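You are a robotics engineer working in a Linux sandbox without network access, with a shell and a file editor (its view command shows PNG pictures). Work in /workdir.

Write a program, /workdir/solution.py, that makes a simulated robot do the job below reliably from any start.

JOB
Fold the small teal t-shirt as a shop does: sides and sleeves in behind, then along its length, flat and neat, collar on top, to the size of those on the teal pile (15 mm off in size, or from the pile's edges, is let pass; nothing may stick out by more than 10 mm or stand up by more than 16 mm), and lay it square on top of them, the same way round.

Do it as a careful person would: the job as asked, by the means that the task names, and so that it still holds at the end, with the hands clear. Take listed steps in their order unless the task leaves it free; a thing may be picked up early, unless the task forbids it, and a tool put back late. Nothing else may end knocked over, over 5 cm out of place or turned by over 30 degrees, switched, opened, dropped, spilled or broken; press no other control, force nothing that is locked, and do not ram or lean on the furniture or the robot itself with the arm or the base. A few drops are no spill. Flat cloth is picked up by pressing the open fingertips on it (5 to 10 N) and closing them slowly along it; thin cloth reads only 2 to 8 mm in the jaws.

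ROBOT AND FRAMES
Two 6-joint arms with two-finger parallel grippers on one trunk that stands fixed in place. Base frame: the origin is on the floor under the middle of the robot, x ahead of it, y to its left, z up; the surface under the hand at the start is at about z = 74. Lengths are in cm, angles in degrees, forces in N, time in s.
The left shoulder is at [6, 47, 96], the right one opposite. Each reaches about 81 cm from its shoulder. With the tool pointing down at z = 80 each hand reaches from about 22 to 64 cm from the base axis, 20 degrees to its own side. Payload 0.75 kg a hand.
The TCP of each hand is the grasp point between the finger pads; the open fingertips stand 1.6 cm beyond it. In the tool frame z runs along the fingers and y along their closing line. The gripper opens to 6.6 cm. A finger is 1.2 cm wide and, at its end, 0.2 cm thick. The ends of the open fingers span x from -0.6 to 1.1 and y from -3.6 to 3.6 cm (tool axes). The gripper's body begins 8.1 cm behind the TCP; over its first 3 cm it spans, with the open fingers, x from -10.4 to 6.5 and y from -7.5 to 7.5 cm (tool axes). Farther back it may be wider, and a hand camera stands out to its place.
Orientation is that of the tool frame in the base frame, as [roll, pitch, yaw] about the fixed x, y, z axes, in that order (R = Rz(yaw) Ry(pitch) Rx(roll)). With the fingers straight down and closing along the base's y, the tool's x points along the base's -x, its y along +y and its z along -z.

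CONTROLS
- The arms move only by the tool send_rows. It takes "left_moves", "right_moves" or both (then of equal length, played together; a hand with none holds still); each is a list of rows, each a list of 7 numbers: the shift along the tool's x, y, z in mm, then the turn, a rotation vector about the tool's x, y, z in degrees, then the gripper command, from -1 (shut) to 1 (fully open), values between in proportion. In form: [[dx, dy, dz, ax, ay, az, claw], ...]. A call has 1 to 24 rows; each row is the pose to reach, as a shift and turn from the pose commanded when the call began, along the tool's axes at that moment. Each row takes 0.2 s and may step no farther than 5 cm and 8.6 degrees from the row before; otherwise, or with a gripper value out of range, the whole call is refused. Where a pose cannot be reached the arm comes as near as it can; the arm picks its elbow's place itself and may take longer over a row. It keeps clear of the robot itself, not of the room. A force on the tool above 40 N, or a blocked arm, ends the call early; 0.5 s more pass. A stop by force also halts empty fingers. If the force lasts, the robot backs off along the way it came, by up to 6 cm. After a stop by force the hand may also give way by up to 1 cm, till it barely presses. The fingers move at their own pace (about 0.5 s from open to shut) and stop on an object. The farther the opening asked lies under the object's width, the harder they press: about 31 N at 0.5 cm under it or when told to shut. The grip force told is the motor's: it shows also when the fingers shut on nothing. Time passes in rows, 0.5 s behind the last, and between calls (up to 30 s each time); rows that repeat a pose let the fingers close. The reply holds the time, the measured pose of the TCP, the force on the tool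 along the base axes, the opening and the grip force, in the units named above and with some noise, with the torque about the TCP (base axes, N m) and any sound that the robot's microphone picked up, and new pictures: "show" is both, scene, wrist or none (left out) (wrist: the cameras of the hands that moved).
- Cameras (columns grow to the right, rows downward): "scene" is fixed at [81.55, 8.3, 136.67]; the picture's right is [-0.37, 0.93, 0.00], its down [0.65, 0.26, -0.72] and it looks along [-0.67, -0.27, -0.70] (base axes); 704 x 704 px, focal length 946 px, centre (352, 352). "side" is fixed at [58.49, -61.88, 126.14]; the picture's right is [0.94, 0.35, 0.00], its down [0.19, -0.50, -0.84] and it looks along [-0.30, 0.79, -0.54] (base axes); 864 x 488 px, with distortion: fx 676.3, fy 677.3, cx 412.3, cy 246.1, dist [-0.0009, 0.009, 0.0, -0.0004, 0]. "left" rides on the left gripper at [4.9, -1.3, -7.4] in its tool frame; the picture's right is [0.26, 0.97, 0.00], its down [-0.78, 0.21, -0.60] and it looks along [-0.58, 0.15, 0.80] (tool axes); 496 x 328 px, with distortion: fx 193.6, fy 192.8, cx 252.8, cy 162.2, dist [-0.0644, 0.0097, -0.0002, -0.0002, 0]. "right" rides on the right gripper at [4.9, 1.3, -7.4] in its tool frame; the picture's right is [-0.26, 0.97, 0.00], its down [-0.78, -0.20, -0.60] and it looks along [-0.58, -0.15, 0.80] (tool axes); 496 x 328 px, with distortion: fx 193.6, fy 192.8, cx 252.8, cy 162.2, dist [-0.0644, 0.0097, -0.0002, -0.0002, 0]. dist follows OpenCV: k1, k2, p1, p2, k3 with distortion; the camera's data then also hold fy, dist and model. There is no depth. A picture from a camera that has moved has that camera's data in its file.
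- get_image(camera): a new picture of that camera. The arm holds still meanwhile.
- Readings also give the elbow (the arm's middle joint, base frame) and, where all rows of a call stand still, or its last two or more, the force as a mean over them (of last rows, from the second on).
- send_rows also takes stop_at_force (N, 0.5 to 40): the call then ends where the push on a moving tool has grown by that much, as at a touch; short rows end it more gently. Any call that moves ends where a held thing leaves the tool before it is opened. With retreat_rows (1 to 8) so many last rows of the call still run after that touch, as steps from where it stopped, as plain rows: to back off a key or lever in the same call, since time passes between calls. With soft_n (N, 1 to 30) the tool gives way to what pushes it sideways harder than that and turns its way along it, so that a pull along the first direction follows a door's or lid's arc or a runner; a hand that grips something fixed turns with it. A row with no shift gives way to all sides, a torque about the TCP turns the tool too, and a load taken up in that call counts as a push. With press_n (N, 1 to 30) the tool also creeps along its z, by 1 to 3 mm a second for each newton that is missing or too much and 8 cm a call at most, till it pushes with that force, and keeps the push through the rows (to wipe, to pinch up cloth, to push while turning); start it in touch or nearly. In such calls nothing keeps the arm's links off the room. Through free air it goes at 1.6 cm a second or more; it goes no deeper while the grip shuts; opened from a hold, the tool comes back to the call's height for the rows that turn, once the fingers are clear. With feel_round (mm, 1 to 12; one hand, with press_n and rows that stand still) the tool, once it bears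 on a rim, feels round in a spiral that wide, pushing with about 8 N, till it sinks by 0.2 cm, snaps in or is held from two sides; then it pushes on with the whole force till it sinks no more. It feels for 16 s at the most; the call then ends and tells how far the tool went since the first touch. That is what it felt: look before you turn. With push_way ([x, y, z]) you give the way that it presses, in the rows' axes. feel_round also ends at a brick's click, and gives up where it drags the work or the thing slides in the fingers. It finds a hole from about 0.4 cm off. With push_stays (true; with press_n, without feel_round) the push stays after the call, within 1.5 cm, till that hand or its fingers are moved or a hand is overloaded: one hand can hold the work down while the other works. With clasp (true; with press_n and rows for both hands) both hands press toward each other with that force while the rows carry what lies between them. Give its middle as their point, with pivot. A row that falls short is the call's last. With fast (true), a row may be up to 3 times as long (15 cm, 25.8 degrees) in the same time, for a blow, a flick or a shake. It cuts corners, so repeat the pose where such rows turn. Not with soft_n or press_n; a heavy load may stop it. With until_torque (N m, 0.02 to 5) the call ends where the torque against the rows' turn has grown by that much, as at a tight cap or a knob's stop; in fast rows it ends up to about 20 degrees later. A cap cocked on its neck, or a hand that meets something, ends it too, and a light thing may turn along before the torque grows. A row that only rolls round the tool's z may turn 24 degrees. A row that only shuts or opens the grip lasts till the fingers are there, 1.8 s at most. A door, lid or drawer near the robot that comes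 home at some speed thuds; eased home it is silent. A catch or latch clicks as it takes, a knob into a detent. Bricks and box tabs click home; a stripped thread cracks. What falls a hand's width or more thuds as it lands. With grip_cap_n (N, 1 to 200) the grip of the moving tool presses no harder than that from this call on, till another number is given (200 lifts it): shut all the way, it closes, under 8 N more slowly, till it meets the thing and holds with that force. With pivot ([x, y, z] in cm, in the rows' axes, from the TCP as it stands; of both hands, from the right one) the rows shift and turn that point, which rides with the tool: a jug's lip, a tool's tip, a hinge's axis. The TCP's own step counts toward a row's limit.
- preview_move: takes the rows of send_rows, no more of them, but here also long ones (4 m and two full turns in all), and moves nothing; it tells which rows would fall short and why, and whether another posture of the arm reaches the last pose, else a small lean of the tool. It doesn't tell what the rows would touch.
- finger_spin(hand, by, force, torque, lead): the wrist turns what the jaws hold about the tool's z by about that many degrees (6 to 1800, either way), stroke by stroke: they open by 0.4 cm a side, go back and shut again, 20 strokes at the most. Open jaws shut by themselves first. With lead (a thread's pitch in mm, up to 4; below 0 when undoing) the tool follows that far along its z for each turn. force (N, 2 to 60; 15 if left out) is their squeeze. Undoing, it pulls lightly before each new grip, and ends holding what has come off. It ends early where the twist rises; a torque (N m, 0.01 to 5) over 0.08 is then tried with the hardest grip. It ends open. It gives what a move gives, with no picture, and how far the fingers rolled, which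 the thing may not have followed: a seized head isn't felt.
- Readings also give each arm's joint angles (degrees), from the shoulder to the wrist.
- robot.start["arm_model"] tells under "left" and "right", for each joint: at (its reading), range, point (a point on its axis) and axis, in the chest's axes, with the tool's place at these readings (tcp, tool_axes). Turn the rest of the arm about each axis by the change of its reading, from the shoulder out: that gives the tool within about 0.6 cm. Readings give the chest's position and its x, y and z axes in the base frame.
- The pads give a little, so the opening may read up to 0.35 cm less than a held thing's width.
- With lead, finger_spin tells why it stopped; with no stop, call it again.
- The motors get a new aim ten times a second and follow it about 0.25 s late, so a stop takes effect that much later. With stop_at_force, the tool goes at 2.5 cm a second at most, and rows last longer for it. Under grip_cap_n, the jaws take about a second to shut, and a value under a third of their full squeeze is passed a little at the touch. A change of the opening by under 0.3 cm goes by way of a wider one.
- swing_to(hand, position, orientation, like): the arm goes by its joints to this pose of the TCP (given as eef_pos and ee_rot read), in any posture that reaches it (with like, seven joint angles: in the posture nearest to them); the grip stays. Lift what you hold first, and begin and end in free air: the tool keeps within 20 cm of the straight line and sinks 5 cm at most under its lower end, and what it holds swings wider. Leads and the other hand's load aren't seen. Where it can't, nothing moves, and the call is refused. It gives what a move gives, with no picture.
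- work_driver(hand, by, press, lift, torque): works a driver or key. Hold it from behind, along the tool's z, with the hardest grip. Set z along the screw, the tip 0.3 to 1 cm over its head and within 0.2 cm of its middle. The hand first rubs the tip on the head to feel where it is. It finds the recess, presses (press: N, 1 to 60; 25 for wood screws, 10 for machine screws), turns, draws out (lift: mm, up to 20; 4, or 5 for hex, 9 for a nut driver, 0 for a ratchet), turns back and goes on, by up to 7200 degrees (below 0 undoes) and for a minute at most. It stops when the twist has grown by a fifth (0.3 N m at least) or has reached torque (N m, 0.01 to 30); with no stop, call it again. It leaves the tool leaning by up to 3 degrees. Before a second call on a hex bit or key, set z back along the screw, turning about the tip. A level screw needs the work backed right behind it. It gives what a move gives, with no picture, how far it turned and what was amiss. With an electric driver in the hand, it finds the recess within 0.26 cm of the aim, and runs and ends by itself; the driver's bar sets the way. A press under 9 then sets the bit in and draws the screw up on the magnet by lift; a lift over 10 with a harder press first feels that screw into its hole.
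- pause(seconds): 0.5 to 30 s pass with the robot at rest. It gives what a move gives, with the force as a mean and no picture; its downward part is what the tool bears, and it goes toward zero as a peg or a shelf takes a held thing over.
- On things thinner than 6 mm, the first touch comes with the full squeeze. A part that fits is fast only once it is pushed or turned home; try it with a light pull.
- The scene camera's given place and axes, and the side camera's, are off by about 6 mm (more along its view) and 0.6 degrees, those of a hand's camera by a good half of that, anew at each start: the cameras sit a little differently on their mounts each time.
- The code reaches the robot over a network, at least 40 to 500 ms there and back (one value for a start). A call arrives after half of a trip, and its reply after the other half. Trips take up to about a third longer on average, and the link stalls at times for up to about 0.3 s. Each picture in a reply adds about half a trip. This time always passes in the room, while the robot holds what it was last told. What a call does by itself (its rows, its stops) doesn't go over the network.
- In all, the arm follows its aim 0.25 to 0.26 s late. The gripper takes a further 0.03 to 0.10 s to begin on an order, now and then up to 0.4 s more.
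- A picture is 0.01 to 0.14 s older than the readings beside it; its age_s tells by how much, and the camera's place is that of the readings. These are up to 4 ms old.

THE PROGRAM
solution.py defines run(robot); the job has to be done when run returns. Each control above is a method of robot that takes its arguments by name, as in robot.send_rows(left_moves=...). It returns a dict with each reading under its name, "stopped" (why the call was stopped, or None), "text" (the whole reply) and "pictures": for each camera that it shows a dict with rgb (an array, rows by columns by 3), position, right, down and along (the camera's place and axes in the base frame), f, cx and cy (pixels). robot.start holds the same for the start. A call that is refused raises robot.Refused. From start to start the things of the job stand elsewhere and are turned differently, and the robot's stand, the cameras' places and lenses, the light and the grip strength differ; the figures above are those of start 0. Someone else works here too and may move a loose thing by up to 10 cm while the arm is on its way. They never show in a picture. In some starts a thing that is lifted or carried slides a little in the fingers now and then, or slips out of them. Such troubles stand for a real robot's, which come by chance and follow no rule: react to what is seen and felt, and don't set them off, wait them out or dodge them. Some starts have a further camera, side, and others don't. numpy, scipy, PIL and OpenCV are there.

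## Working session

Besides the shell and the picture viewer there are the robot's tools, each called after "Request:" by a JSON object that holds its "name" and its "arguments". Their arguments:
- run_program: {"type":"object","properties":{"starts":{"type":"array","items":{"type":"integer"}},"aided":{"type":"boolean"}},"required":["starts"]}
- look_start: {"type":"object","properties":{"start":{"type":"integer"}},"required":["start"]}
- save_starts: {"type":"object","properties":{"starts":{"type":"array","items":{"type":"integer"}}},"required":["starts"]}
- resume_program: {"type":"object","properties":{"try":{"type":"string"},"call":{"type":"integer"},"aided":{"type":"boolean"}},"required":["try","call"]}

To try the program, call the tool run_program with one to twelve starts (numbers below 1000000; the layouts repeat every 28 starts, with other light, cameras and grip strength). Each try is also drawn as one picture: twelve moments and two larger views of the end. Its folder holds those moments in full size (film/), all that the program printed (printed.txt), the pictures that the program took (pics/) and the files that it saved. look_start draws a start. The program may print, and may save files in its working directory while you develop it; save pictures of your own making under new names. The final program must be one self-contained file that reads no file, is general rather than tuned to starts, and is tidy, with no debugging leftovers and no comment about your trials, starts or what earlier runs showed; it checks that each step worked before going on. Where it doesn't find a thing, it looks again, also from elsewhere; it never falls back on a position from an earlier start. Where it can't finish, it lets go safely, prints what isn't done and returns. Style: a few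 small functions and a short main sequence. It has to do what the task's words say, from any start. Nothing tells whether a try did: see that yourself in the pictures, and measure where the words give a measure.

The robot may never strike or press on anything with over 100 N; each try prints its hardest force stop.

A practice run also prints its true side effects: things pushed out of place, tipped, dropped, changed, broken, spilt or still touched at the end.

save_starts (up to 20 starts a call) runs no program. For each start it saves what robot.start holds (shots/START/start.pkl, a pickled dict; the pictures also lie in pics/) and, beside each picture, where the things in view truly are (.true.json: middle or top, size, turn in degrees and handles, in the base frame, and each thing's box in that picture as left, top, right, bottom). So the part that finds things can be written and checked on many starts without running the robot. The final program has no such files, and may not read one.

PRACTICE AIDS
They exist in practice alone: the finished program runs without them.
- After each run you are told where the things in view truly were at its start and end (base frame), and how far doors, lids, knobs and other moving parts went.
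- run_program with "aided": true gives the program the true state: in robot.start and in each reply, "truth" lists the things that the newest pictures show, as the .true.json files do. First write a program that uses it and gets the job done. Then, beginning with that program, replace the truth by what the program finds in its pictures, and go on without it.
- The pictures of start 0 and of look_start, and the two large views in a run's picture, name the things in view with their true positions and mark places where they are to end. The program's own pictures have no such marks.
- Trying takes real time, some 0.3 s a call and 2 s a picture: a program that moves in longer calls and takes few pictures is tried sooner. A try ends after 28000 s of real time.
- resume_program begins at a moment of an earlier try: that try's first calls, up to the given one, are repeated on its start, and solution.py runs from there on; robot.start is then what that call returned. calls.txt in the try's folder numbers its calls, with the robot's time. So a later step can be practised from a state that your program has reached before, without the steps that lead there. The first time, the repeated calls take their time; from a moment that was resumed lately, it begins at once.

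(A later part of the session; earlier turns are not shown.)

```bash
cd /workdir && ls . dev tools runs && cat dev/core.py
```

```text
.:
dev
pics
runs
shots
solution.py
start0
tmp
tools

dev:
core.py
e1.py
e2.py
e3.py
e4.py
e5.py
e6.py
e7.py
harness.py
lib0.py
side.py
steps.py

runs:
002_start0
004_start3
005_start0
005_start1
005_start13
005_start19
006_start0
006_start13
006_start14
006_start19
006_start22
006_start3
006_start8
006_start9
007_start0
007_start13
007_start9
008_start1
008_start10
008_start12
008_start13
008_start2
008_start20
008_start23
008_start26
008_start3
008_start5
008_start7
008_start8
009_start1
009_start10
009_start12
009_start13
009_start2
009_start20
009_start23
009_start26
009_start3
009_start5
009_start7
009_start8

tools:
cal1.py
cal2.py
cal3.py
cal4.py
cal5.py
dry.py
fit0.py
gaps.py
geo.py
jm.py
mont.py
off1.py
ov.py
show.py
stiff.py
t1.py
import cv2
import numpy as np
from scipy.ndimage import map_coordinates

TABLE = 74.0
SIDE = {"left": 1, "right": -1}
UP = np.array([0.0, 0.0, 1.0])
TIP = np.array([0.25, 0.0, 1.6])  # middle of the fingertips in the tool frame
WRIST = np.array([0.0, 0.0, -20.0])  # where the wrist's axes meet, in the tool frame
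ARM_LENGTH = 60.58  # from the shoulder to the wrist
OPEN = 6.6

# Half the outline of the flat shirt: (along it from the hem, to its left, height of the edge).
HALF_SHIRT = [(0, 15.15, 0.3), (23.25, 15.2, 0.15), (21.6, 18.95, 0.25), (29.8, 24.15, 0.25), (30.9, 23.15, 0.2),
              (33.95, 17.85, 0.15), (36.45, 12.75, 0.15), (39.07, 6.45, 0.1), (40.25, 5.05, 0.1), (39.1, 3.0, 0.15),
              (38.75, 0.8, 0.15)]


class Trouble(Exception):
    """A step cannot be done."""


# ---------------------------------------------------------------- geometry

def turn(vector):
    """Rotation matrix of a rotation vector in degrees."""
    return cv2.Rodrigues(np.radians(np.asarray(vector, float)))[0]


def turn_vector(matrix):
    return np.degrees(cv2.Rodrigues(matrix)[0].ravel())


def place(frame, points):
    """Base coordinates of points given in a frame (x, y, yaw) that lies on the table."""
    return np.asarray(points, float) @ turn(UP * frame[2]).T + [frame[0], frame[1], TABLE]


def pointing(yaw, ahead=0.0, aside=0.0):
    """Tool axes: fingers down and closing across the heading yaw, then leant to point ahead and to the left."""
    return turn(UP * yaw) @ turn([0, -ahead, 0]) @ turn([aside, 0, 0]) @ np.diag([-1.0, 1.0, -1.0])


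def mirrored(half):
    half = np.array(half, float)
    return np.vstack([half, half[::-1] * [1, -1, 1]])


# ---------------------------------------------------------------- arms

class Arm:
    """Kinematics of one arm, with the errors of its readings and the lag of its soft joints."""
    JOINTS = [0, 1, 3, 4, 5, 6]
    # Expected size of the errors: joint zeros, arm's foot, camera's turn and shift on its mount, blur of edges.
    ERROR_SIZE = np.array([1.2, 0.3, 0.3, 3, 2, 3.5, 0.6, 0.6, 0.3, 0.3, 0.3, 0.3, 0.25, 0.25, 0.2, 0.5])

    def __init__(self, name, start):
        model = start["arm_model"][name]
        self.name = name
        self.axes = np.array(model["axis"])[self.JOINTS]
        self.points = np.array(model["point"])[self.JOINTS] + start["chest position"]
        self.zero = np.array(model["at"])[self.JOINTS]
        self.limits = np.array(model["range"])[self.JOINTS]
        self.tool = turn(turn_vector(np.array(model["tool_axes"]).T @ pointing(0))) @ pointing(0)
        self.tcp = np.array(model["tcp"]) + start["chest position"]
        self.error = np.zeros(len(self.ERROR_SIZE))
        self.q = self.aim = self.zero
        self.gap = self.opening = start[name + "_finger_gap"]
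        self.goal = self.tip()
        self.sunk = np.zeros(3)  # how far pressing has taken the commanded pose beyond the true one

    def forward(self, q):
        """TCP, tool axes and Jacobian at the joint angles q."""
        axes, points, rot, shift = [], [], np.eye(3), np.zeros(3)
        for axis, point, angle in zip(self.axes, self.points, q - self.zero):
            axes.append(rot @ axis)
            points.append(rot @ point + shift)
            rot = rot @ turn(axis * angle)
            shift = points[-1] - rot @ point
        tcp = rot @ self.tcp + shift
        return tcp, rot @ self.tool, np.hstack([np.radians(np.cross(axes, tcp - points)), axes]).T

    def inverse(self, tcp, rot, q):
        for _ in range(20):
            at, axes, jac = self.forward(q)
            miss = np.r_[tcp - at, turn_vector(rot @ axes.T)]
            if np.abs(miss).max() < 0.005:
                break
            q = q + np.linalg.solve(jac.T @ jac + 1e-4 * np.eye(6), jac.T @ miss).clip(-15, 15)
        return q

    def true_pose(self, q, error):
        tcp, rot, _ = self.forward(q + error[:6])
        return tcp + error[6:9], rot

    def tip(self):
        """Where the fingertips truly are, and the tool's axes."""
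        tcp, rot = self.true_pose(self.q, self.error)
        return tcp + rot @ TIP, rot

    def reaches(self, tip, rot):
        """Whether the elbow stays a little bent there, and the upper arm above its stop."""
        wrist = tip + rot @ (WRIST - TIP) - self.error[6:9] - self.points[1]
        bend = np.degrees(np.arccos(min(1, np.linalg.norm(wrist) / ARM_LENGTH)))
        return bend > 13 and bend + np.degrees(np.arcsin(wrist[2] / np.linalg.norm(wrist))) > 10

    def lean_to_reach(self, tip, rot, level=False):
        """The tool axes, leant just as far as it takes to get there; if asked, so that the fingertips stay level."""
        axis = np.cross(rot[:, 2], tip - self.points[1])
        if level:
            axis = rot[:, 1] * (axis @ rot[:, 1])
        step = turn(0.25 * axis / np.linalg.norm(axis))
        for _ in range(240):
            if self.reaches(tip, rot):
                return rot
            rot = step @ rot
        raise Trouble(f"the {self.name} hand cannot reach {tip.round()}")

    def joints_for(self, tip, rot, near):
        zeros = self.error[:6]
        q = self.inverse(tip - rot @ TIP - self.error[6:9], rot, near + zeros) - zeros
        if np.any(q < self.limits[:, 0]) or np.any(q > self.limits[:, 1]):
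            raise Trouble(f"the {self.name} arm has no posture for {tip.round()}")
        return q

    def lever(self, q):
        return np.linalg.norm((self.forward(q)[0] - self.points[1])[:2])

    def lag_range(self, q):
        """How far weight and friction leave each joint off its aim, after moving forward and backward."""
        lever = self.lever(q)
        return (np.array([-0.06, 0.004 * lever, 0.1, -0.15, -0.2, -0.2]),
                np.array([0.06, 0.03 * lever, 0.85, 0.15, 0.2, 0.2]))

    def aims_for(self, path):
        """Joint aims that make the fingertips follow the path in spite of the lag."""
        q, lag, aims = self.q, self.q - self.aim, []
        for tip, rot, _ in path:
            before, q = q, self.joints_for(tip, rot, q)
            lag = np.clip(lag - 4 * (q - before), *self.lag_range(q))
            aims.append(q - lag)
        return aims

    def rows_for(self, aims, openings):
        origin, axes, _ = self.forward(self.aim)
        origin, self.sunk = origin + self.sunk, np.zeros(3)
        poses = [self.forward(q)[:2] for q in aims]
        return [np.r_[10 * axes.T @ (tcp - origin), turn_vector(axes.T @ rot), min(1, 2 * opening / OPEN - 1)].tolist()
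                for (tcp, rot), opening in zip(poses, openings)]

    def read(self, reply):
        roll, pitch, yaw = reply[self.name + "_ee_rot"]
        rot = turn(UP * yaw) @ turn([0, pitch, 0]) @ turn([roll, 0, 0])
        rounded = np.array(reply[self.name + "_joint angles"])[self.JOINTS]
        self.q = (rounded + self.inverse(np.array(reply[self.name + "_eef_pos"]), rot, rounded)) / 2
        self.aim = self.q - np.clip(self.q - self.aim, *self.lag_range(self.q))
        self.gap = reply[self.name + "_finger_gap"]


class Hands:
    """Moves the fingertips of both arms. A stop is (place of the fingertips, tool axes, opening)."""

    def __init__(self, robot):
        self.robot = robot
        self.arms = {name: Arm(name, robot.start) for name in SIDE}

    def __getitem__(self, name):
        return self.arms[name]

    def send(self, rows, **options):
        reply = self.robot.send_rows(**{name + "_moves": r for name, r in rows.items()}, **options)
        for name, arm in self.arms.items():
            arm.read(reply)
            if reply["stopped"]:
                arm.sunk = np.zeros(3)
            elif name in rows and "press_n" in options:
                arm.sunk = arm.tip()[1] @ options.get("push_way", UP) * options["press_n"] * (arm.lever(arm.q) / 100) ** 2
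        return reply

    def leg(self, ends, step):
        """Equally many poses for each hand on the straight way between its two stops."""
        count = int(max(max(np.linalg.norm(b[0] - a[0]) / step, np.linalg.norm(turn_vector(a[1].T @ b[1])) / 6)
                        for a, b in ends.values())) + 1
        poses = {name: [] for name in ends}
        for name, (a, b) in ends.items():
            for t in np.arange(1, count + 1) / count:
                tip, rot = a[0] + t * (b[0] - a[0]), a[1] @ turn(t * turn_vector(a[1].T @ b[1]))
                poses[name].append((tip, self[name].lean_to_reach(tip, rot), b[2]))
        return poses

    def move(self, stops, speed=18.0, **options):
        """Take each named hand through its list of stops, in step with the other."""
        paths = {name: [] for name in stops}
        last = {name: (self[name].tip()[0], self[name].goal[1]) for name in stops}
        for together in zip(*stops.values()):
            ahead = dict(zip(stops, together))
            for name, poses in self.leg({name: (last[name], ahead[name]) for name in stops}, 0.2 * speed).items():
                paths[name] += poses
            last = ahead
        aims = {name: np.array([self[name].aim] + self[name].aims_for(paths[name])) for name in stops}
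        times = self.row_times(aims)
        if any(self[name].sunk.any() for name in stops):
            times = np.r_[1e-6, times]
        for chunk in np.array_split(times, (len(times) + 23) // 24):
            rows = {}
            for name in stops:
                arm = self[name]
                arm.sunk *= "press_n" not in options
                part = np.array([np.interp(chunk, np.arange(len(joint)), joint) for joint in aims[name].T]).T
                openings = [paths[name][int(np.ceil(t)) - 1][2] for t in chunk]
                rows[name] = arm.rows_for(part, openings)
                arm.aim, arm.opening, arm.goal = part[-1], openings[-1], last[name][:2]
            reply = self.send(rows, **options)
            if reply["stopped"] or "out of reach" in reply["text"]:
                for name in stops:
                    self[name].goal = self[name].tip()
                return reply["stopped"] or "a pose was out of reach"
        return None

    def row_times(self, aims):
        """Where along the lists of aims the rows lie; a step that is too long for one row gets several."""
        size = 0
        for name, joints in aims.items():
            poses = [self[name].forward(q) for q in joints]
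            size = np.maximum(size, [max(np.linalg.norm(b[0] - a[0]) / 4.8, np.linalg.norm(turn_vector(a[1].T @ b[1])) / 8.2)
                                     for a, b in zip(poses, poses[1:])])
        return np.concatenate([i + np.arange(1, int(s) + 2) / (int(s) + 1) for i, s in enumerate(size)])

    def press(self, name, force, openings, shift=0.0):
        """Press straight down while the fingers go through the openings and the hand shifts along their line."""
        rows = [[0, 10 * shift * (i + 1) / len(openings), 0, 0, 0, 0, min(1, 2 * opening / OPEN - 1)]
                for i, opening in enumerate(openings)]
        self[name].opening = openings[-1]
        return self.send({name: rows}, press_n=force, push_way=(-UP @ self[name].tip()[1]).tolist())["stopped"]

    def look(self, name):
        return View(self[name], self.robot.get_image(camera=name)["pictures"][name])


# ---------------------------------------------------------------- seeing

class View:
    """One picture of a hand camera."""

    def __init__(self, arm, picture):
        self.arm, self.q, self.picture = arm, arm.q, picture
        tcp, rot, _ = arm.forward(arm.q)
        self.mount = rot.T @ (picture["position"] - tcp)
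        self.axes = rot.T @ np.array([picture["right"], picture["down"], picture["along"]]).T
        rgb = cv2.GaussianBlur(picture["rgb"].astype(np.float32), (0, 0), 0.8)
        rgb[self.fingers(arm.gap)] = np.nan
        self.red = rgb[..., 0]
        self.teal = (rgb[..., 1:].mean(-1) - self.red) / (rgb.sum(-1) + 25)

    def fingers(self, gap):
        """Mask of the hand's own fingers."""
        mask = np.zeros(self.picture["rgb"].shape[:2], np.uint8)
        corners = np.array([(0.25 + way * half, gap / 2 + out, z) for way in (-1, 1)
                            for half, thick, z in ((1.1, 0.8, 1.9), (2.7, 2.9, -3.6), (2.7, 2.9, -7))
                            for out in (-0.5, thick)])
        for way in (-1, 1):
            pixels = self.lens((corners * [1, way, 1] - self.mount) @ self.axes)
            cv2.fillConvexPoly(mask, cv2.convexHull(pixels.clip(-3000, 3000).astype(np.int32)), 1)
        return mask > 0

    def lens(self, seen):
        pic = self.picture
        xy = seen[..., :2] / np.maximum(seen[..., 2:], 0.05)
        r2 = np.minimum((xy ** 2).sum(-1, keepdims=True), 4)
        k1, k2, p1, p2, k3 = pic.get("dist", np.zeros(5))
        xy = xy * (1 + r2 * (k1 + r2 * (k2 + r2 * k3)) + 2 * (xy @ [p2, p1])[..., None]) + r2 * [p2, p1]
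        return xy * [pic["f"], pic.get("fy", pic["f"])] + [pic["cx"], pic["cy"]]

    def camera(self, error=None):
        error = self.arm.error if error is None else error
        tcp, rot = self.arm.true_pose(self.q, error)
        return tcp + rot @ (self.mount + error[12:15]), rot @ turn(error[9:12]) @ self.axes

    def pixels(self, points, error=None):
        position, axes = self.camera(error)
        return self.lens((points - position) @ axes)

    def sample(self, pixels):
        """Tealness and red level at these pixels; NaN where the picture does not show them."""
        return [map_coordinates(layer, [pixels[..., 1], pixels[..., 0]], order=1, cval=np.nan)
                for layer in (self.teal, self.red)]

    def cloth(self, points):
        """1 where cloth shows at these points, -1 where something light does, 0 where it is unknown."""
        teal, red = self.sample(self.pixels(points))
        return 1.0 * (teal > 0.09) - ((teal < 0.05) & (red > 70))

    def edges(self, points, normals, reach):
        """Seek the step from cloth to table within reach pixels of the points: which have one, its pixel, its normal."""
        start = self.pixels(points)
        across = (self.pixels(points + 0.1 * np.cross(normals, UP)) - start) @ [[0, -1], [1, 0]]
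        across /= np.linalg.norm(across, axis=1, keepdims=True) + 1e-9
        steps = np.arange(-reach - 4, reach + 4.1, 0.5)
        teal, red = self.sample(start[:, None] + across[:, None] * steps[:, None])
        is_edge = (teal[:, :-16] > 0.09) & (teal[:, 16:] < 0.05) & (red[:, 16:] > np.maximum(60, 1.3 * red[:, :-16]))
        slope = np.nan_to_num(red[:, 9:-7] - red[:, 7:-9])
        best = (slope * is_edge)[:, 1:-1].argmax(1) + 1
        each = np.arange(len(points))
        before, peak, after = (slope[each, best + i] for i in (-1, 0, 1))
        found = is_edge[each, best] & (peak > 4) & (peak >= np.maximum(before, after))
        offset = steps[8 + best] + 0.25 * (after - before) / np.maximum(2 * peak - before - after, 1e-3)
        return found, (start + across * offset[:, None])[found], across[found]


def along_outline(corners, counts):
    """Points on the sides of a clockwise polygon, so many on each, and their outward normals."""
    sides = np.roll(corners, -1, 0) - corners
    normals = np.cross(UP, sides)
    which = np.repeat(np.arange(len(corners)), counts)
    share = np.concatenate([(np.arange(n) + 1) / (n + 1) for n in counts])
    return corners[which] + share[:, None] * sides[which], (normals / np.linalg.norm(normals, axis=1, keepdims=True))[which]


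def point_counts(corners):
    return (np.linalg.norm(np.roll(corners, -1, 0) - corners, axis=1) / 0.6).astype(int)


def refine(misses, guess, prior, spread, scale):
    """A few robust Gauss-Newton steps on misses(x); prior and spread hold what the data leave open."""
    for _ in range(3):
        miss = misses(guess)
        jac = np.array([misses(guess + 0.01 * step) - miss for step in np.eye(len(guess))]).T / 0.01
        weighted = jac.T / (scale ** 2 + miss ** 2) / 4
        guess = guess - np.linalg.solve(weighted @ jac + np.diag(spread ** -2.0),
                                        weighted @ miss + (guess - prior) / spread ** 2)
    return guess


def edge_misses(view, points, edges, error):
    found, pixels, across = edges
    return ((view.pixels(points[found], error) - pixels) * across).sum(1) + error[15]


def search(views, corners, yaws, height=0.0):
    """Frame at which a shape best covers the cloth in the views, with table all round it, and how well (up to 1)."""
    grid = np.stack(np.meshgrid(np.arange(-20.0, 110), np.arange(-100.0, 70), [TABLE + height], indexing="ij"), -1)[:, :, 0]
    seen = np.clip(sum(view.cloth(grid) for view in views), -1, 1).astype(np.float32)
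    middle, best = (corners.max(0) + corners.min(0)) / 2, (-1.0, None)
    for yaw in yaws:
        inside = np.zeros((65, 65), np.float32)
        cv2.fillPoly(inside, [np.round(place((32, 32, yaw), corners - middle)[:, 1::-1]).astype(np.int32)], 1)
        rim = cv2.dilate(inside, np.ones((7, 7))) - inside
        fit = cv2.matchTemplate(seen, (inside / inside.sum() - rim / rim.sum()) / 2, cv2.TM_CCORR)
        i, j = np.unravel_index(fit.argmax(), fit.shape)
        if fit[i, j] > best[0]:
            best = fit[i, j], np.r_[place((*grid[i + 32, j + 32, :2], yaw), -middle)[:2], yaw]
    return best[1], best[0]


def fit_outline(views, shape, guess, spread, reaches=(16, 8, 4)):
    """Fit the numbers x of the polygon shape(x) to the cloth's edges; also gives the share of it that was seen to fit."""
    x, counts = np.array(guess, float), point_counts(shape(guess))
    for reach in reaches:
        edges = [view.edges(*along_outline(shape(x), counts), reach) for view in views]

        def misses(trial):
            points = along_outline(shape(trial), counts)[0]
            return np.concatenate([edge_misses(v, points, e, v.arm.error) for v, e in zip(views, edges)])
        x = refine(misses, x, np.array(guess, float), np.array(spread, float), reach / 5)
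    return x, np.any([found for found, _, _ in edges], axis=0).mean()


def calibrate(hands, views, frame):
    """Fit the errors of both arms together with the frame of the flat shirt; also gives each view's miss in pixels."""
    shirt = mirrored(HALF_SHIRT)
    points, normals = along_outline(shirt, point_counts(shirt))
    spread = np.r_[20, 20, 20, Arm.ERROR_SIZE, Arm.ERROR_SIZE]
    prior = np.r_[frame, np.zeros(len(spread) - 3)]
    x = np.r_[frame, hands["left"].error, hands["right"].error]
    for reach in (30, 20, 10, 5, 3):
        edges = [view.edges(place(x, points), normals @ turn(UP * x[2]).T, reach) for view in views]

        def misses(trial):
            errors = dict(zip(SIDE, np.split(trial[3:], 2)))
            return [edge_misses(v, place(trial, points), e, errors[v.arm.name]) for v, e in zip(views, edges)]
        x = refine(lambda trial: np.concatenate(misses(trial)), x, prior, spread, reach / 5)
        hands["left"].error, hands["right"].error = np.split(x[3:], 2)
    return x[:3], [np.abs(m).mean() if len(m) > 30 else np.inf for m in misses(x)]
```

```bash
cd /workdir && cat dev/steps.py dev/harness.py dev/side.py dev/e7.py
```

```text
# ---------------------------------------------------------------- steps

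# Where the left hand looks from (x, y, z, yaw, lean ahead, lean aside); the right hand mirrors it.
SURVEY = [(36, 12, 106, 0, -10, 0), (33, 2, 96, 75, 0, 0), (52, 4, 92, 50, 0, -25), (48, 13, 86, 10, -5, 0),
          (38, 24, 94, -45, 25, 0), (29, 8, 87, -70, 0, 0), (42, 4, 94, -160, 0, 0), (44, 10, 100, -90, 0, 0)]
PARK = (38, 32, 100, -30, 0, 0)
FOLD = 9.2


def posed(name, spec):
    x, y, z, yaw, ahead, aside = spec
    return np.array([x, SIDE[name] * y, z], float), pointing(SIDE[name] * yaw, ahead, SIDE[name] * aside), OPEN


def survey(hands):
    hands.move({name: [posed(name, PARK)] for name in SIDE})
    views = []
    for name in SIDE:
        for spec in SURVEY + [PARK]:
            hands.move({name: [posed(name, spec)] * 2})
            views.append(hands.look(name))
    frame, match = search(views, mirrored(HALF_SHIRT), range(-180, 180, 4))
    frame, misses = calibrate(hands, views, frame)
    note("survey", match, frame, np.array(misses), hands["left"].error, hands["right"].error)
    return frame


def overview(hands):
    views = []
    for spec in ((35, 11, 98, 75, -10, 0), (53, 11, 95, 75, -12, 0)):
        hands.move({name: [posed(name, spec)] * 2 for name in SIDE})
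        views += [hands.look(name) for name in SIDE]
    return views


def touch_pose(arm, spot, yaw):
    """Stop with both fingertips level on the spot."""
    return spot, arm.lean_to_reach(spot - UP, pointing(yaw), level=True)


def slide(hands, frame, goal, opening=4, force=3):
    spot = 22 + 10 * (goal[0] - frame[0]) / (np.linalg.norm(goal[:2] - frame[:2]) + 0.1), 13
    ends = {name: [touch_pose(hands[name], place(f, (spot[0], side * spot[1], 0.1)), f[2] - 40 * side) for f in (frame, goal)]
            for name, side in SIDE.items()}
    hands.move({name: [(e[0][0] + UP * h, e[0][1], opening) for h in (5, 0.8)] for name, e in ends.items()})
    hands.move({name: [(*hands[name].tip(), opening)] * 6 for name in SIDE}, press_n=force)
    hands.move({name: [(np.r_[e[1][0][:2], hands[name].tip()[0][2]], e[1][1], opening)] for name, e in ends.items()}, speed=5, press_n=force)
    hands.move({name: [(e[1][0] + UP * 6, e[1][1], opening)] for name, e in ends.items()})
    mark(hands, "slid")


def half_outline(fold):
    """Half outline of the shirt with this side folded in along (width at the hem, width at the shoulder), if at all."""
    if len(fold) == 0:
        return np.array(HALF_SHIRT, float)
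    return np.array([(0, fold[0], 0.6), (41.75 - 0.416 * fold[1], fold[1], 0.5)] + HALF_SHIRT[7:])


def shirt_outline(x):
    """Outline for a frame, then the right fold, then the left fold."""
    return place(x, np.vstack([half_outline(x[5:7]), half_outline(x[3:5])[::-1] * [1, -1, 1]]))


def measure(hands, guess, tag):
    mark(hands, "ov " + tag)
    x, share = fit_outline(overview(hands), shirt_outline, guess, [5, 5, 10, 3, 3, 3, 3][:len(guess)], (24, 16, 8, 4))
    note("fit", x, share)
    mark(hands, "fit " + tag, fit=x)
    return x


def look_down(hands, name, spot, height, yaws):
    """Views with the camera at this height over the spot."""
    views = []
    for yaw in yaws:
        rot = pointing(yaw, -10)
        hands.move({name: [(spot + UP * height - rot @ [4.65, -1.3 * SIDE[name], -9], rot, OPEN)] * 2})
        views.append(hands.look(name))
    return views


def raised(stop, height):
    return (stop[0] + UP * height, *stop[1:])


class Grip:
    """A pinch at the cloth's edge: one fingertip stands bite inside it, the other comes over the table from outside.

    The hand has the heading yaw; outside is to its left if side is 1, and to its right if it is -1.
    """

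    def __init__(self, name, edge, yaw, side, bite, dip=2.5):
        self.name, self.edge, self.yaw, self.side, self.bite, self.dip = name, edge, yaw, side, bite, dip
        self.ahead, self.out = turn(UP * yaw)[:, 0], turn(UP * yaw)[:, 1] * side

    def stop(self, arm):
        span = self.bite + P["spare"]
        away = (self.edge - arm.points[1]) * [1, 1, 0]
        middle = self.edge + self.out * (span / 2 - self.bite) - 0.25 * away / np.linalg.norm(away)
        tip, rot = touch_pose(arm, np.r_[middle[:2], TABLE], self.yaw)
        return tip, turn(-self.ahead * self.side * self.dip) @ rot, span

    def hover(self, arm):
        return (*raised(self.stop(arm), 8)[:2], OPEN)

    def find_edge(self, view):
        steps = np.arange(-3.5, 3.5, 0.05)
        lines = self.edge + steps[:, None, None] * self.out + np.linspace(-0.4, 0.4, 5)[:, None] * self.ahead
        shift = steps[np.cumsum(view.cloth(lines).sum(1)).argmax()]
        note("edge shift", shift)
        self.edge = self.edge + shift * self.out


def pinch(hands, grip):
    """Gather the cloth against the inner fingertip; bite deeper if the fingers come up empty."""
    name, arm, force = grip.name, hands[grip.name], P["force"]
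    for _ in range(3):
        hands.move({name: [grip.hover(arm)] * 2})
        mark(hands, "hover " + name)
        grip.find_edge(hands.look(name))
        hands.move({name: [raised(grip.stop(arm), height) for height in (5, 3, 0.9)]}, speed=10)
        hands.press(name, force, [arm.opening] * 6)
        mark(hands, "pressed " + name, name)
        for _ in range(3):
            steps = list(np.linspace(arm.gap, 0, int(arm.gap / 0.32) + 1)[1:]) + [0, 0]
            if not hands.press(name, force, steps, -P["follow"] * grip.side * arm.gap / 2):
                break
        mark(hands, "pinched " + name, name)
        if arm.gap > 0.07:
            return
        grip.bite += 0.4
    raise Trouble(f"the {name} hand gets no hold of the cloth")


def lift(hands, grips, paths):
    """Pinch and raise the cloth; if a hand loses it, lay it back and take hold again."""
    for _ in range(3):
        for grip in grips:
            if not 0.07 < hands[grip.name].gap < 2:
                pinch(hands, grip)
        down = {grip.name: [(hands[grip.name].tip()[0] + UP * 0.7, hands[grip.name].tip()[1], 0)] for grip in grips}
        hands.move(paths(), speed=10)
        if all(hands[grip.name].gap > 0.07 for grip in grips):
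            return
        hands.move(down, speed=10)
    raise Trouble("the cloth keeps slipping from the fingers")


# ---------------------------------------------------------------- practice harness
import pickle, time, traceback
KEYS = {0: [49.9, -12.0, 43.7, -49.2], 1: [42.5, -3.0, 34.5, -43.9], 2: [44.9, -7.0, 33.1, -36.4], 3: [44.9, -2.0, 35.8, -37.5], 4: [41.0, 2.0, 33.9, -37.0], 5: [44.9, 3.0, 44.8, -35.6], 6: [40.3, -1.3, 31.0, -42.5], 7: [44.9, -7.0, 40.0, -40.5], 8: [43.6, -1.8, 35.0, -37.4], 9: [39.9, -12.0, 34.9, -47.1], 10: [44.9, -2.0, 40.2, -38.5], 11: [40.7, 2.9, 29.6, -37.3], 12: [44.9, -2.0, 45.5, -37.9], 13: [44.9, -12.0, 44.8, -47.9], 14: [40.9, 4.0, 32.7, -37.7], 15: [45.1, -7.7, 42.1, -48.8], 16: [39.3, 1.5, 43.1, -39.7], 17: [39.6, -6.1, 35.9, -47.8], 18: [39.9, -7.0, 37.3, -43.3], 19: [39.9, -7.0, 30.1, -37.5], 20: [42.3, -2.2, 31.5, -41.1], 21: [39.9, -2.0, 36.7, -40.5], 22: [47.0, -10.9, 34.7, -52.2], 23: [47.4, 5.2, 39.6, -36.6], 24: [47.1, -8.6, 43.6, -45.5], 25: [49.9, -12.0, 50.4, -49.1], 26: [44.9, -2.0, 36.0, -37.2], 27: [39.9, -12.0, 32.7, -47.5]}
LOG, NOTES, T0 = [], [], time.time()
def note(*a):
    NOTES.append(f"[{len([l for l in LOG if l[0] == 'call'])} {time.time() - T0:.0f}s] " + " ".join(str(np.round(x, 2).tolist()) if isinstance(x, (np.ndarray, float)) else str(x) for x in a))
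    open("notes.txt", "w").write("\n".join(NOTES) + "\n")
class Spy:
    def __init__(self, robot):
        self.robot, self.start, self.Refused = robot, robot.start, robot.Refused
        self.truth = robot.start.get("truth"); self.last = robot.start
    def __getattr__(self, name):
        def call(**kw):
            r = getattr(self.robot, name)(**kw)
            self.truth = r.get("truth") or self.truth
            if "clock" in r: self.last = r
            LOG.append(("call", name, kw, {k: v for k, v in r.items() if k != "pictures"}, time.time() - T0))
            if r["stopped"] or "short" in r["text"]: note("!!", r["stopped"], [l for l in r["text"].split("\n") if "short" in l])
            return r
        return call
def layout(robot):
    t = robot.start["truth"]
    return min(KEYS, key=lambda i: np.abs(np.array(KEYS[i]) - (t[0]["centre"][:2] + t[1]["centre"][:2])).sum())
_look = Hands.look
def look_logged(self, name):
    v = _look(self, name); LOG.append(("view", v, len([l for l in LOG if l[0] == 'call']))); return v
Hands.look = look_logged
def mark(hands, tag, *cams, **state):
    LOG.append(("mark", tag))
    for c in cams:
        if c in SIDE: hands.look(c)
        else:
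            try: hands.robot.get_image(camera=c)
            except hands.robot.Refused: pass
    r = hands.robot.last
    note(tag, "t", r.get("clock"), *[x for a in hands.arms.values() for x in (a.name[0], a.tip()[0], "err", a.tip()[0] - a.goal[0], "gap", a.gap, "Fz", r[a.name + "_wrist_force"][2])])
    for t in hands.robot.truth or []:
        if (cams or tag[:3] == "fit") and "neck" in t: note("      truth", t["own_corners"], t["neck"], t["top_z"])
    LOG.append(("state", tag, len([l for l in LOG if l[0] == 'call']), {n: dict(a.__dict__) for n, a in hands.arms.items()}, state))
def dump():
    out = [("view", l[1].arm.name, {k: v for k, v in l[1].picture.items()}, l[1].q, l[1].arm.error, np.isnan(l[1].red), l[2]) if l[0] == "view" else l for l in LOG]
    pickle.dump(out, open("log.pkl", "wb"))
def run(robot):
    try: experiment(Spy(robot))
    except Exception: note(traceback.format_exc()); print(traceback.format_exc()[-300:])
    finally: note("end"); dump()
def DRY(robot):
    Grip.find_edge = lambda self, view: None


def fold_side(hands, frame, s):
    near, far = ("left", "right") if s < 0 else ("right", "left")
    grips = [Grip(far, place(frame, (P["su"], s * (18.95 + 0.634 * (P["su"] - 21.6)), 0.3)), frame[2] + s * 32, s, P["sb"]),
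             Grip(near, place(frame, (P["hu"], s * 15.15, 0.3)), frame[2] + s * 30, s, P["hb"])]
    hands.move({g.name: [raised(g.hover(hands[g.name]), 6) if g.name == far else (np.array([33, -s * 10, 92.]), *g.hover(hands[g.name])[1:])] for g in grips})
    hands.move({g.name: [g.hover(hands[g.name])] for g in grips})
    inward = turn(UP * frame[2]) @ [0, -s, 0]
    def arc(g, across, up, opening=0):
        start = g.edge - g.out * g.bite
        r = (place(frame, (0, s * FOLD, 0)) - start) @ inward; t = (across + 1) / 2
        p = start + inward * (2 * t * r - P["short"][g.name == near] * max(across, 0)) + UP * (up * r + t * (P["lay"][g.name == near] + 0.3 * (s > 0 and g.name == far)))
        if g.name == near: return p, turn([s * P["roll"] * t, 0, 0]) @ turn(UP * -s * 33 * t) @ g.stop(hands[near])[1], opening
        return p, pointing(g.yaw - s * 64 * t), opening
    lift(hands, grips, lambda: {g.name: [arc(g, *d) for d in ((-0.8, 0.35), (-0.4, 0.65), (0, 0.76))] for g in grips})
    mark(hands, "top")
    for _ in range(2):
        if not hands.move({g.name: [arc(g, *d) for d in ((0.45, 0.42), (0.8, 0.08), (1, 0))[_:]] for g in grips}, speed=10): break
    mark(hands, "laid", "left", "right")
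    stops = {}
    for g in grips:
        p, R, _ = arc(g, 1, 0); out = inward if g.name == near else turn(UP * -s * 35) @ inward
        stops[g.name] = [(p + out * a + UP * h, R, 2.6) for a, h in ((0.2, 0.1), (0.8, 0.3), (0.8 + P["brush"], 1), (1 + P["brush"], 6))]
    hands.move(stops, speed=7)
    hands.move({n: [(stops[n][-1][0] + UP * 8 + [0, SIDE[n] * 20, 0], pointing(0), OPEN)] for n in stops})


def fold_length(hands, x):
    frame = x[:3]; u = P["lb"]
    v = {"right": -(x[3] - P["lin"]), "left": x[5] - P["lin"]}
    grips = [Grip(n, place(frame, (0, v[n], 0.5)), frame[2] + 90 * SIDE[n], SIDE[n], u, P["ldip"]) for n in SIDE]
    for g in grips:
        def stop(arm, g=g):
            span = g.bite + P["spare"]
            return np.r_[(g.edge + g.out * (span / 2 - g.bite))[:2], TABLE], turn(-g.ahead * g.side * g.dip) @ pointing(g.yaw, -14), span
        g.stop = stop
    R = lambda n, f: pointing(f[2] + 90 * SIDE[n], -14)
    hands.move({n: [(np.array([36, SIDE[n] * 11, 92.]), R(n, frame), OPEN)] for n in SIDE})
    hands.move({g.name: [g.hover(hands[g.name])] for g in grips})
    way = lambda f, v, pts: {n: [(place(f, (a, v[n], h)), R(n, f), o) for a, h, o in pts] for n in SIDE}
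    lift(hands, grips, lambda: way(frame, v, [(u + 0.5, 4, 0)]))
    hands.move(way(frame, v, [(u - P["pull"], 13, 0), (u + 2 - P["pull"], 14, 0), (11 - P["pull"], 14, 0)]), speed=10)
    mark(hands, "ov lifted")
    views = [hands.look(n) for n in SIDE]
    us = np.arange(20, 45, 0.25); line = sum(w.cloth(place(frame, np.stack(np.meshgrid(us, np.arange(-7, 7.1), [0.2], indexing="ij"), -1))).sum((1, 2)) for w in views)
    drag = 39.0 - us[np.cumsum(line).argmax()]
    def upper(f):
        half = [half_outline(x[i:i + 2]) for i in (5, 3)]
        for h in half: h[0] += (h[1] - h[0]) * 0.6
        return place(f, np.vstack([half[0], half[1][::-1] * [1, -1, 1]]) - [38, 0, 0])
    f, share = fit_outline(views, upper, np.r_[place(frame, (38 - drag, 0, 0))[:2], frame[2]], [2, 2, 4], (12, 8, 4))
    note("drag", drag, f, share); mark(hands, "fit lifted", "side", "scene", outline=upper(f))
    mid = (x[6] - x[4]) / 2; half = (v["left"] - v["right"]) / 2; v = {n: mid + SIDE[n] * half for n in SIDE}
    e = P["e"] - 38 - u
    hands.move(way(f, v, [(e - 17, 13.5, 0), (e - 8, 7, 0), (e - 3, 3.2, 0), (e, 2.4, 0)]), speed=10)
    mark(hands, "laid3", "left", "right", "side")
    hands.move(way(f, v, [(e + 0.2, 2.5, 3), (e + 0.9, 2.7, 3), (e + 3, 3.5, 3), (e + 3, 9, 3)]), speed=7)
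    hands.move({n: [(np.array([50, SIDE[n] * 13, 92.]), R(n, frame), OPEN)] for n in SIDE})
    return np.r_[place(f, (-18.5, mid, 0))[:2], f[2]]

def packet_outline(x):
    return place(x, [(0, x[3], 1), (x[5], x[4], 0.8), (x[5], -x[4], 0.8), (0, -x[3], 1)])

def transfer(hands, x, pile):
    n = "right"; frame = x[:3]; bite = P["tb"]
    g = Grip(n, place(frame, (0, 0, 1.0)), frame[2] - 90, -1, bite, P["tdip"])
    hands.move({n: [raised(g.hover(hands[n]), 8)]})
    R = pointing(frame[2] - 90)
    lift(hands, [g], lambda: {n: [(place(frame, (bite + 1, 0, 5)), R, 0)]})
    hands.move({n: [(place(frame, (a, 0, h)), R, 0) for a, h in ((bite + 4, 12), (bite + 7, 18), (bite + 7, 29 - bite))]}, speed=12)
    mark(hands, "hung", "side", "scene", "left")
    R = pointing(pile[2] + 90); top = 6.1; L = 20.5 - bite
    far = place(pile, (15, 0, 29 - bite))
    hands.move({n: [((hands[n].tip()[0] + far) / 2, pointing((frame[2] + pile[2]) / 2), 0), (far, R, 0), (place(pile, (15, 0, top + L - 2)), R, 0)]}, speed=14)
    mark(hands, "behind", "side", "scene")
    hands.move({"left": [(np.array([min(pile[0], 40), -4, 90.]), pointing(-85, 55), OPEN)]})
    end = -10.2 + bite + P["tend"]
    Rt = lambda t: turn(UP * pile[2]) @ turn([0, -t * P["tlean"], 0]) @ pointing(90)
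    hands.move({n: [(place(pile, (a, 0, top + h)), Rt(t), 0) for a, h, t in ((8, L - 3, 0), (3, L - 6.5, 0.2), (-2, L - 11.5, 0.6))]}, speed=8)
    mark(hands, "draped", "side", "scene", "left")
    hands.move({n: [(place(pile, (a, 0, top + h)), Rt(1), 0) for a, h in ((end + 2, 3), (end, 1.5))]}, speed=6)
    mark(hands, "placed", "side", "scene", "left", "right")
    hands.move({n: [(place(pile, (end - a, 0, top + h)), Rt(1), 3.5) for a, h in ((0.3, 1.7), (1.2, 2.2), (bite + 1, 3.2), (bite + 1, 9))]}, speed=6)

P = dict(force=4, follow=1.3, spare=1.3, su=27.0, sb=1.0, hu=1.5, hb=2.2, short=(0.8, 0.4), lay=(1.3, 0.7), roll=30, brush=2,
         lb=1.8, lin=2.2, ldip=4, pull=3, e=39.3, tb=4, tdip=4, tend=0, tlean=0)
VAR = {1: {}, 3: dict(sb=0.7, hb=1.3, hu=2.0, tb=5), 8: dict(sb=1.4, lb=1.2, tb=3), 10: dict(su=28.2, lb=2.6, tlean=30), 12: dict(hb=1.3, hu=2.6, lb=1.2, tb=5, tlean=40), 26: dict(su=25.7, lin=3, tb=3),
       2: dict(hu=2.4, lb=2.6, lin=1.5), 7: dict(brush=0.3, force=3, tb=5), 5: dict(hb=1.7, hu=2.0, lin=1.5, tlean=40), 20: dict(su=28.2, sb=1.3, follow=1.8, tb=3), 0: dict(force=5.5, tdip=0, tlean=20), 9: dict(sb=0.7, hb=1.7, follow=0.7, tb=5)}
def experiment(robot):
    P.update(VAR[layout(robot)]); note(P)
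    t = robot.start["truth"][1]; pile = np.r_[t["centre"][:2], t["yaw"] + 90]
    hands = Hands(robot)
    frame = survey(hands)
    goal = np.array([26.8, 0.6, 0])
    slide(hands, frame, goal)
    x = measure(hands, goal, "slid")
    for s in (-1, 1):
        fold_side(hands, x[:3], s)
        x = measure(hands, np.r_[x, 9, 9], f"fold{s}")
    f = fold_length(hands, x)
    mark(hands, "ov packet")
    x, share = fit_outline(overview(hands), packet_outline, np.r_[f, 9, 9, 20], [5, 5, 10, 2, 2, 3], (24, 16, 8, 4))
    note("packet", f, x, share); mark(hands, "fit packet", "side", "scene", outline=packet_outline(x), x=x, pile=pile)
    hands.move({"left": [(np.array([40, 24, 96.]), pointing(0), OPEN), (np.array([30, 22, 92.]), pointing(-55, 55), OPEN)]})
    mark(hands, "ov pile")
    look_down(hands, "right", place(pile, (0, 0, 6)), 24, (-45, 45, 0, -90))
    transfer(hands, x, pile)
    mark(hands, "ov end")
    look_down(hands, "right", place(pile, (0, 0, 8)), 24, (90, 45, 0, -45))
    mark(hands, "end", "left")
    hands.move({n: [posed(n, (45, 20, 104, 0, 0, 0))] for n in SIDE})
    mark(hands, "done", "side", "scene")
```

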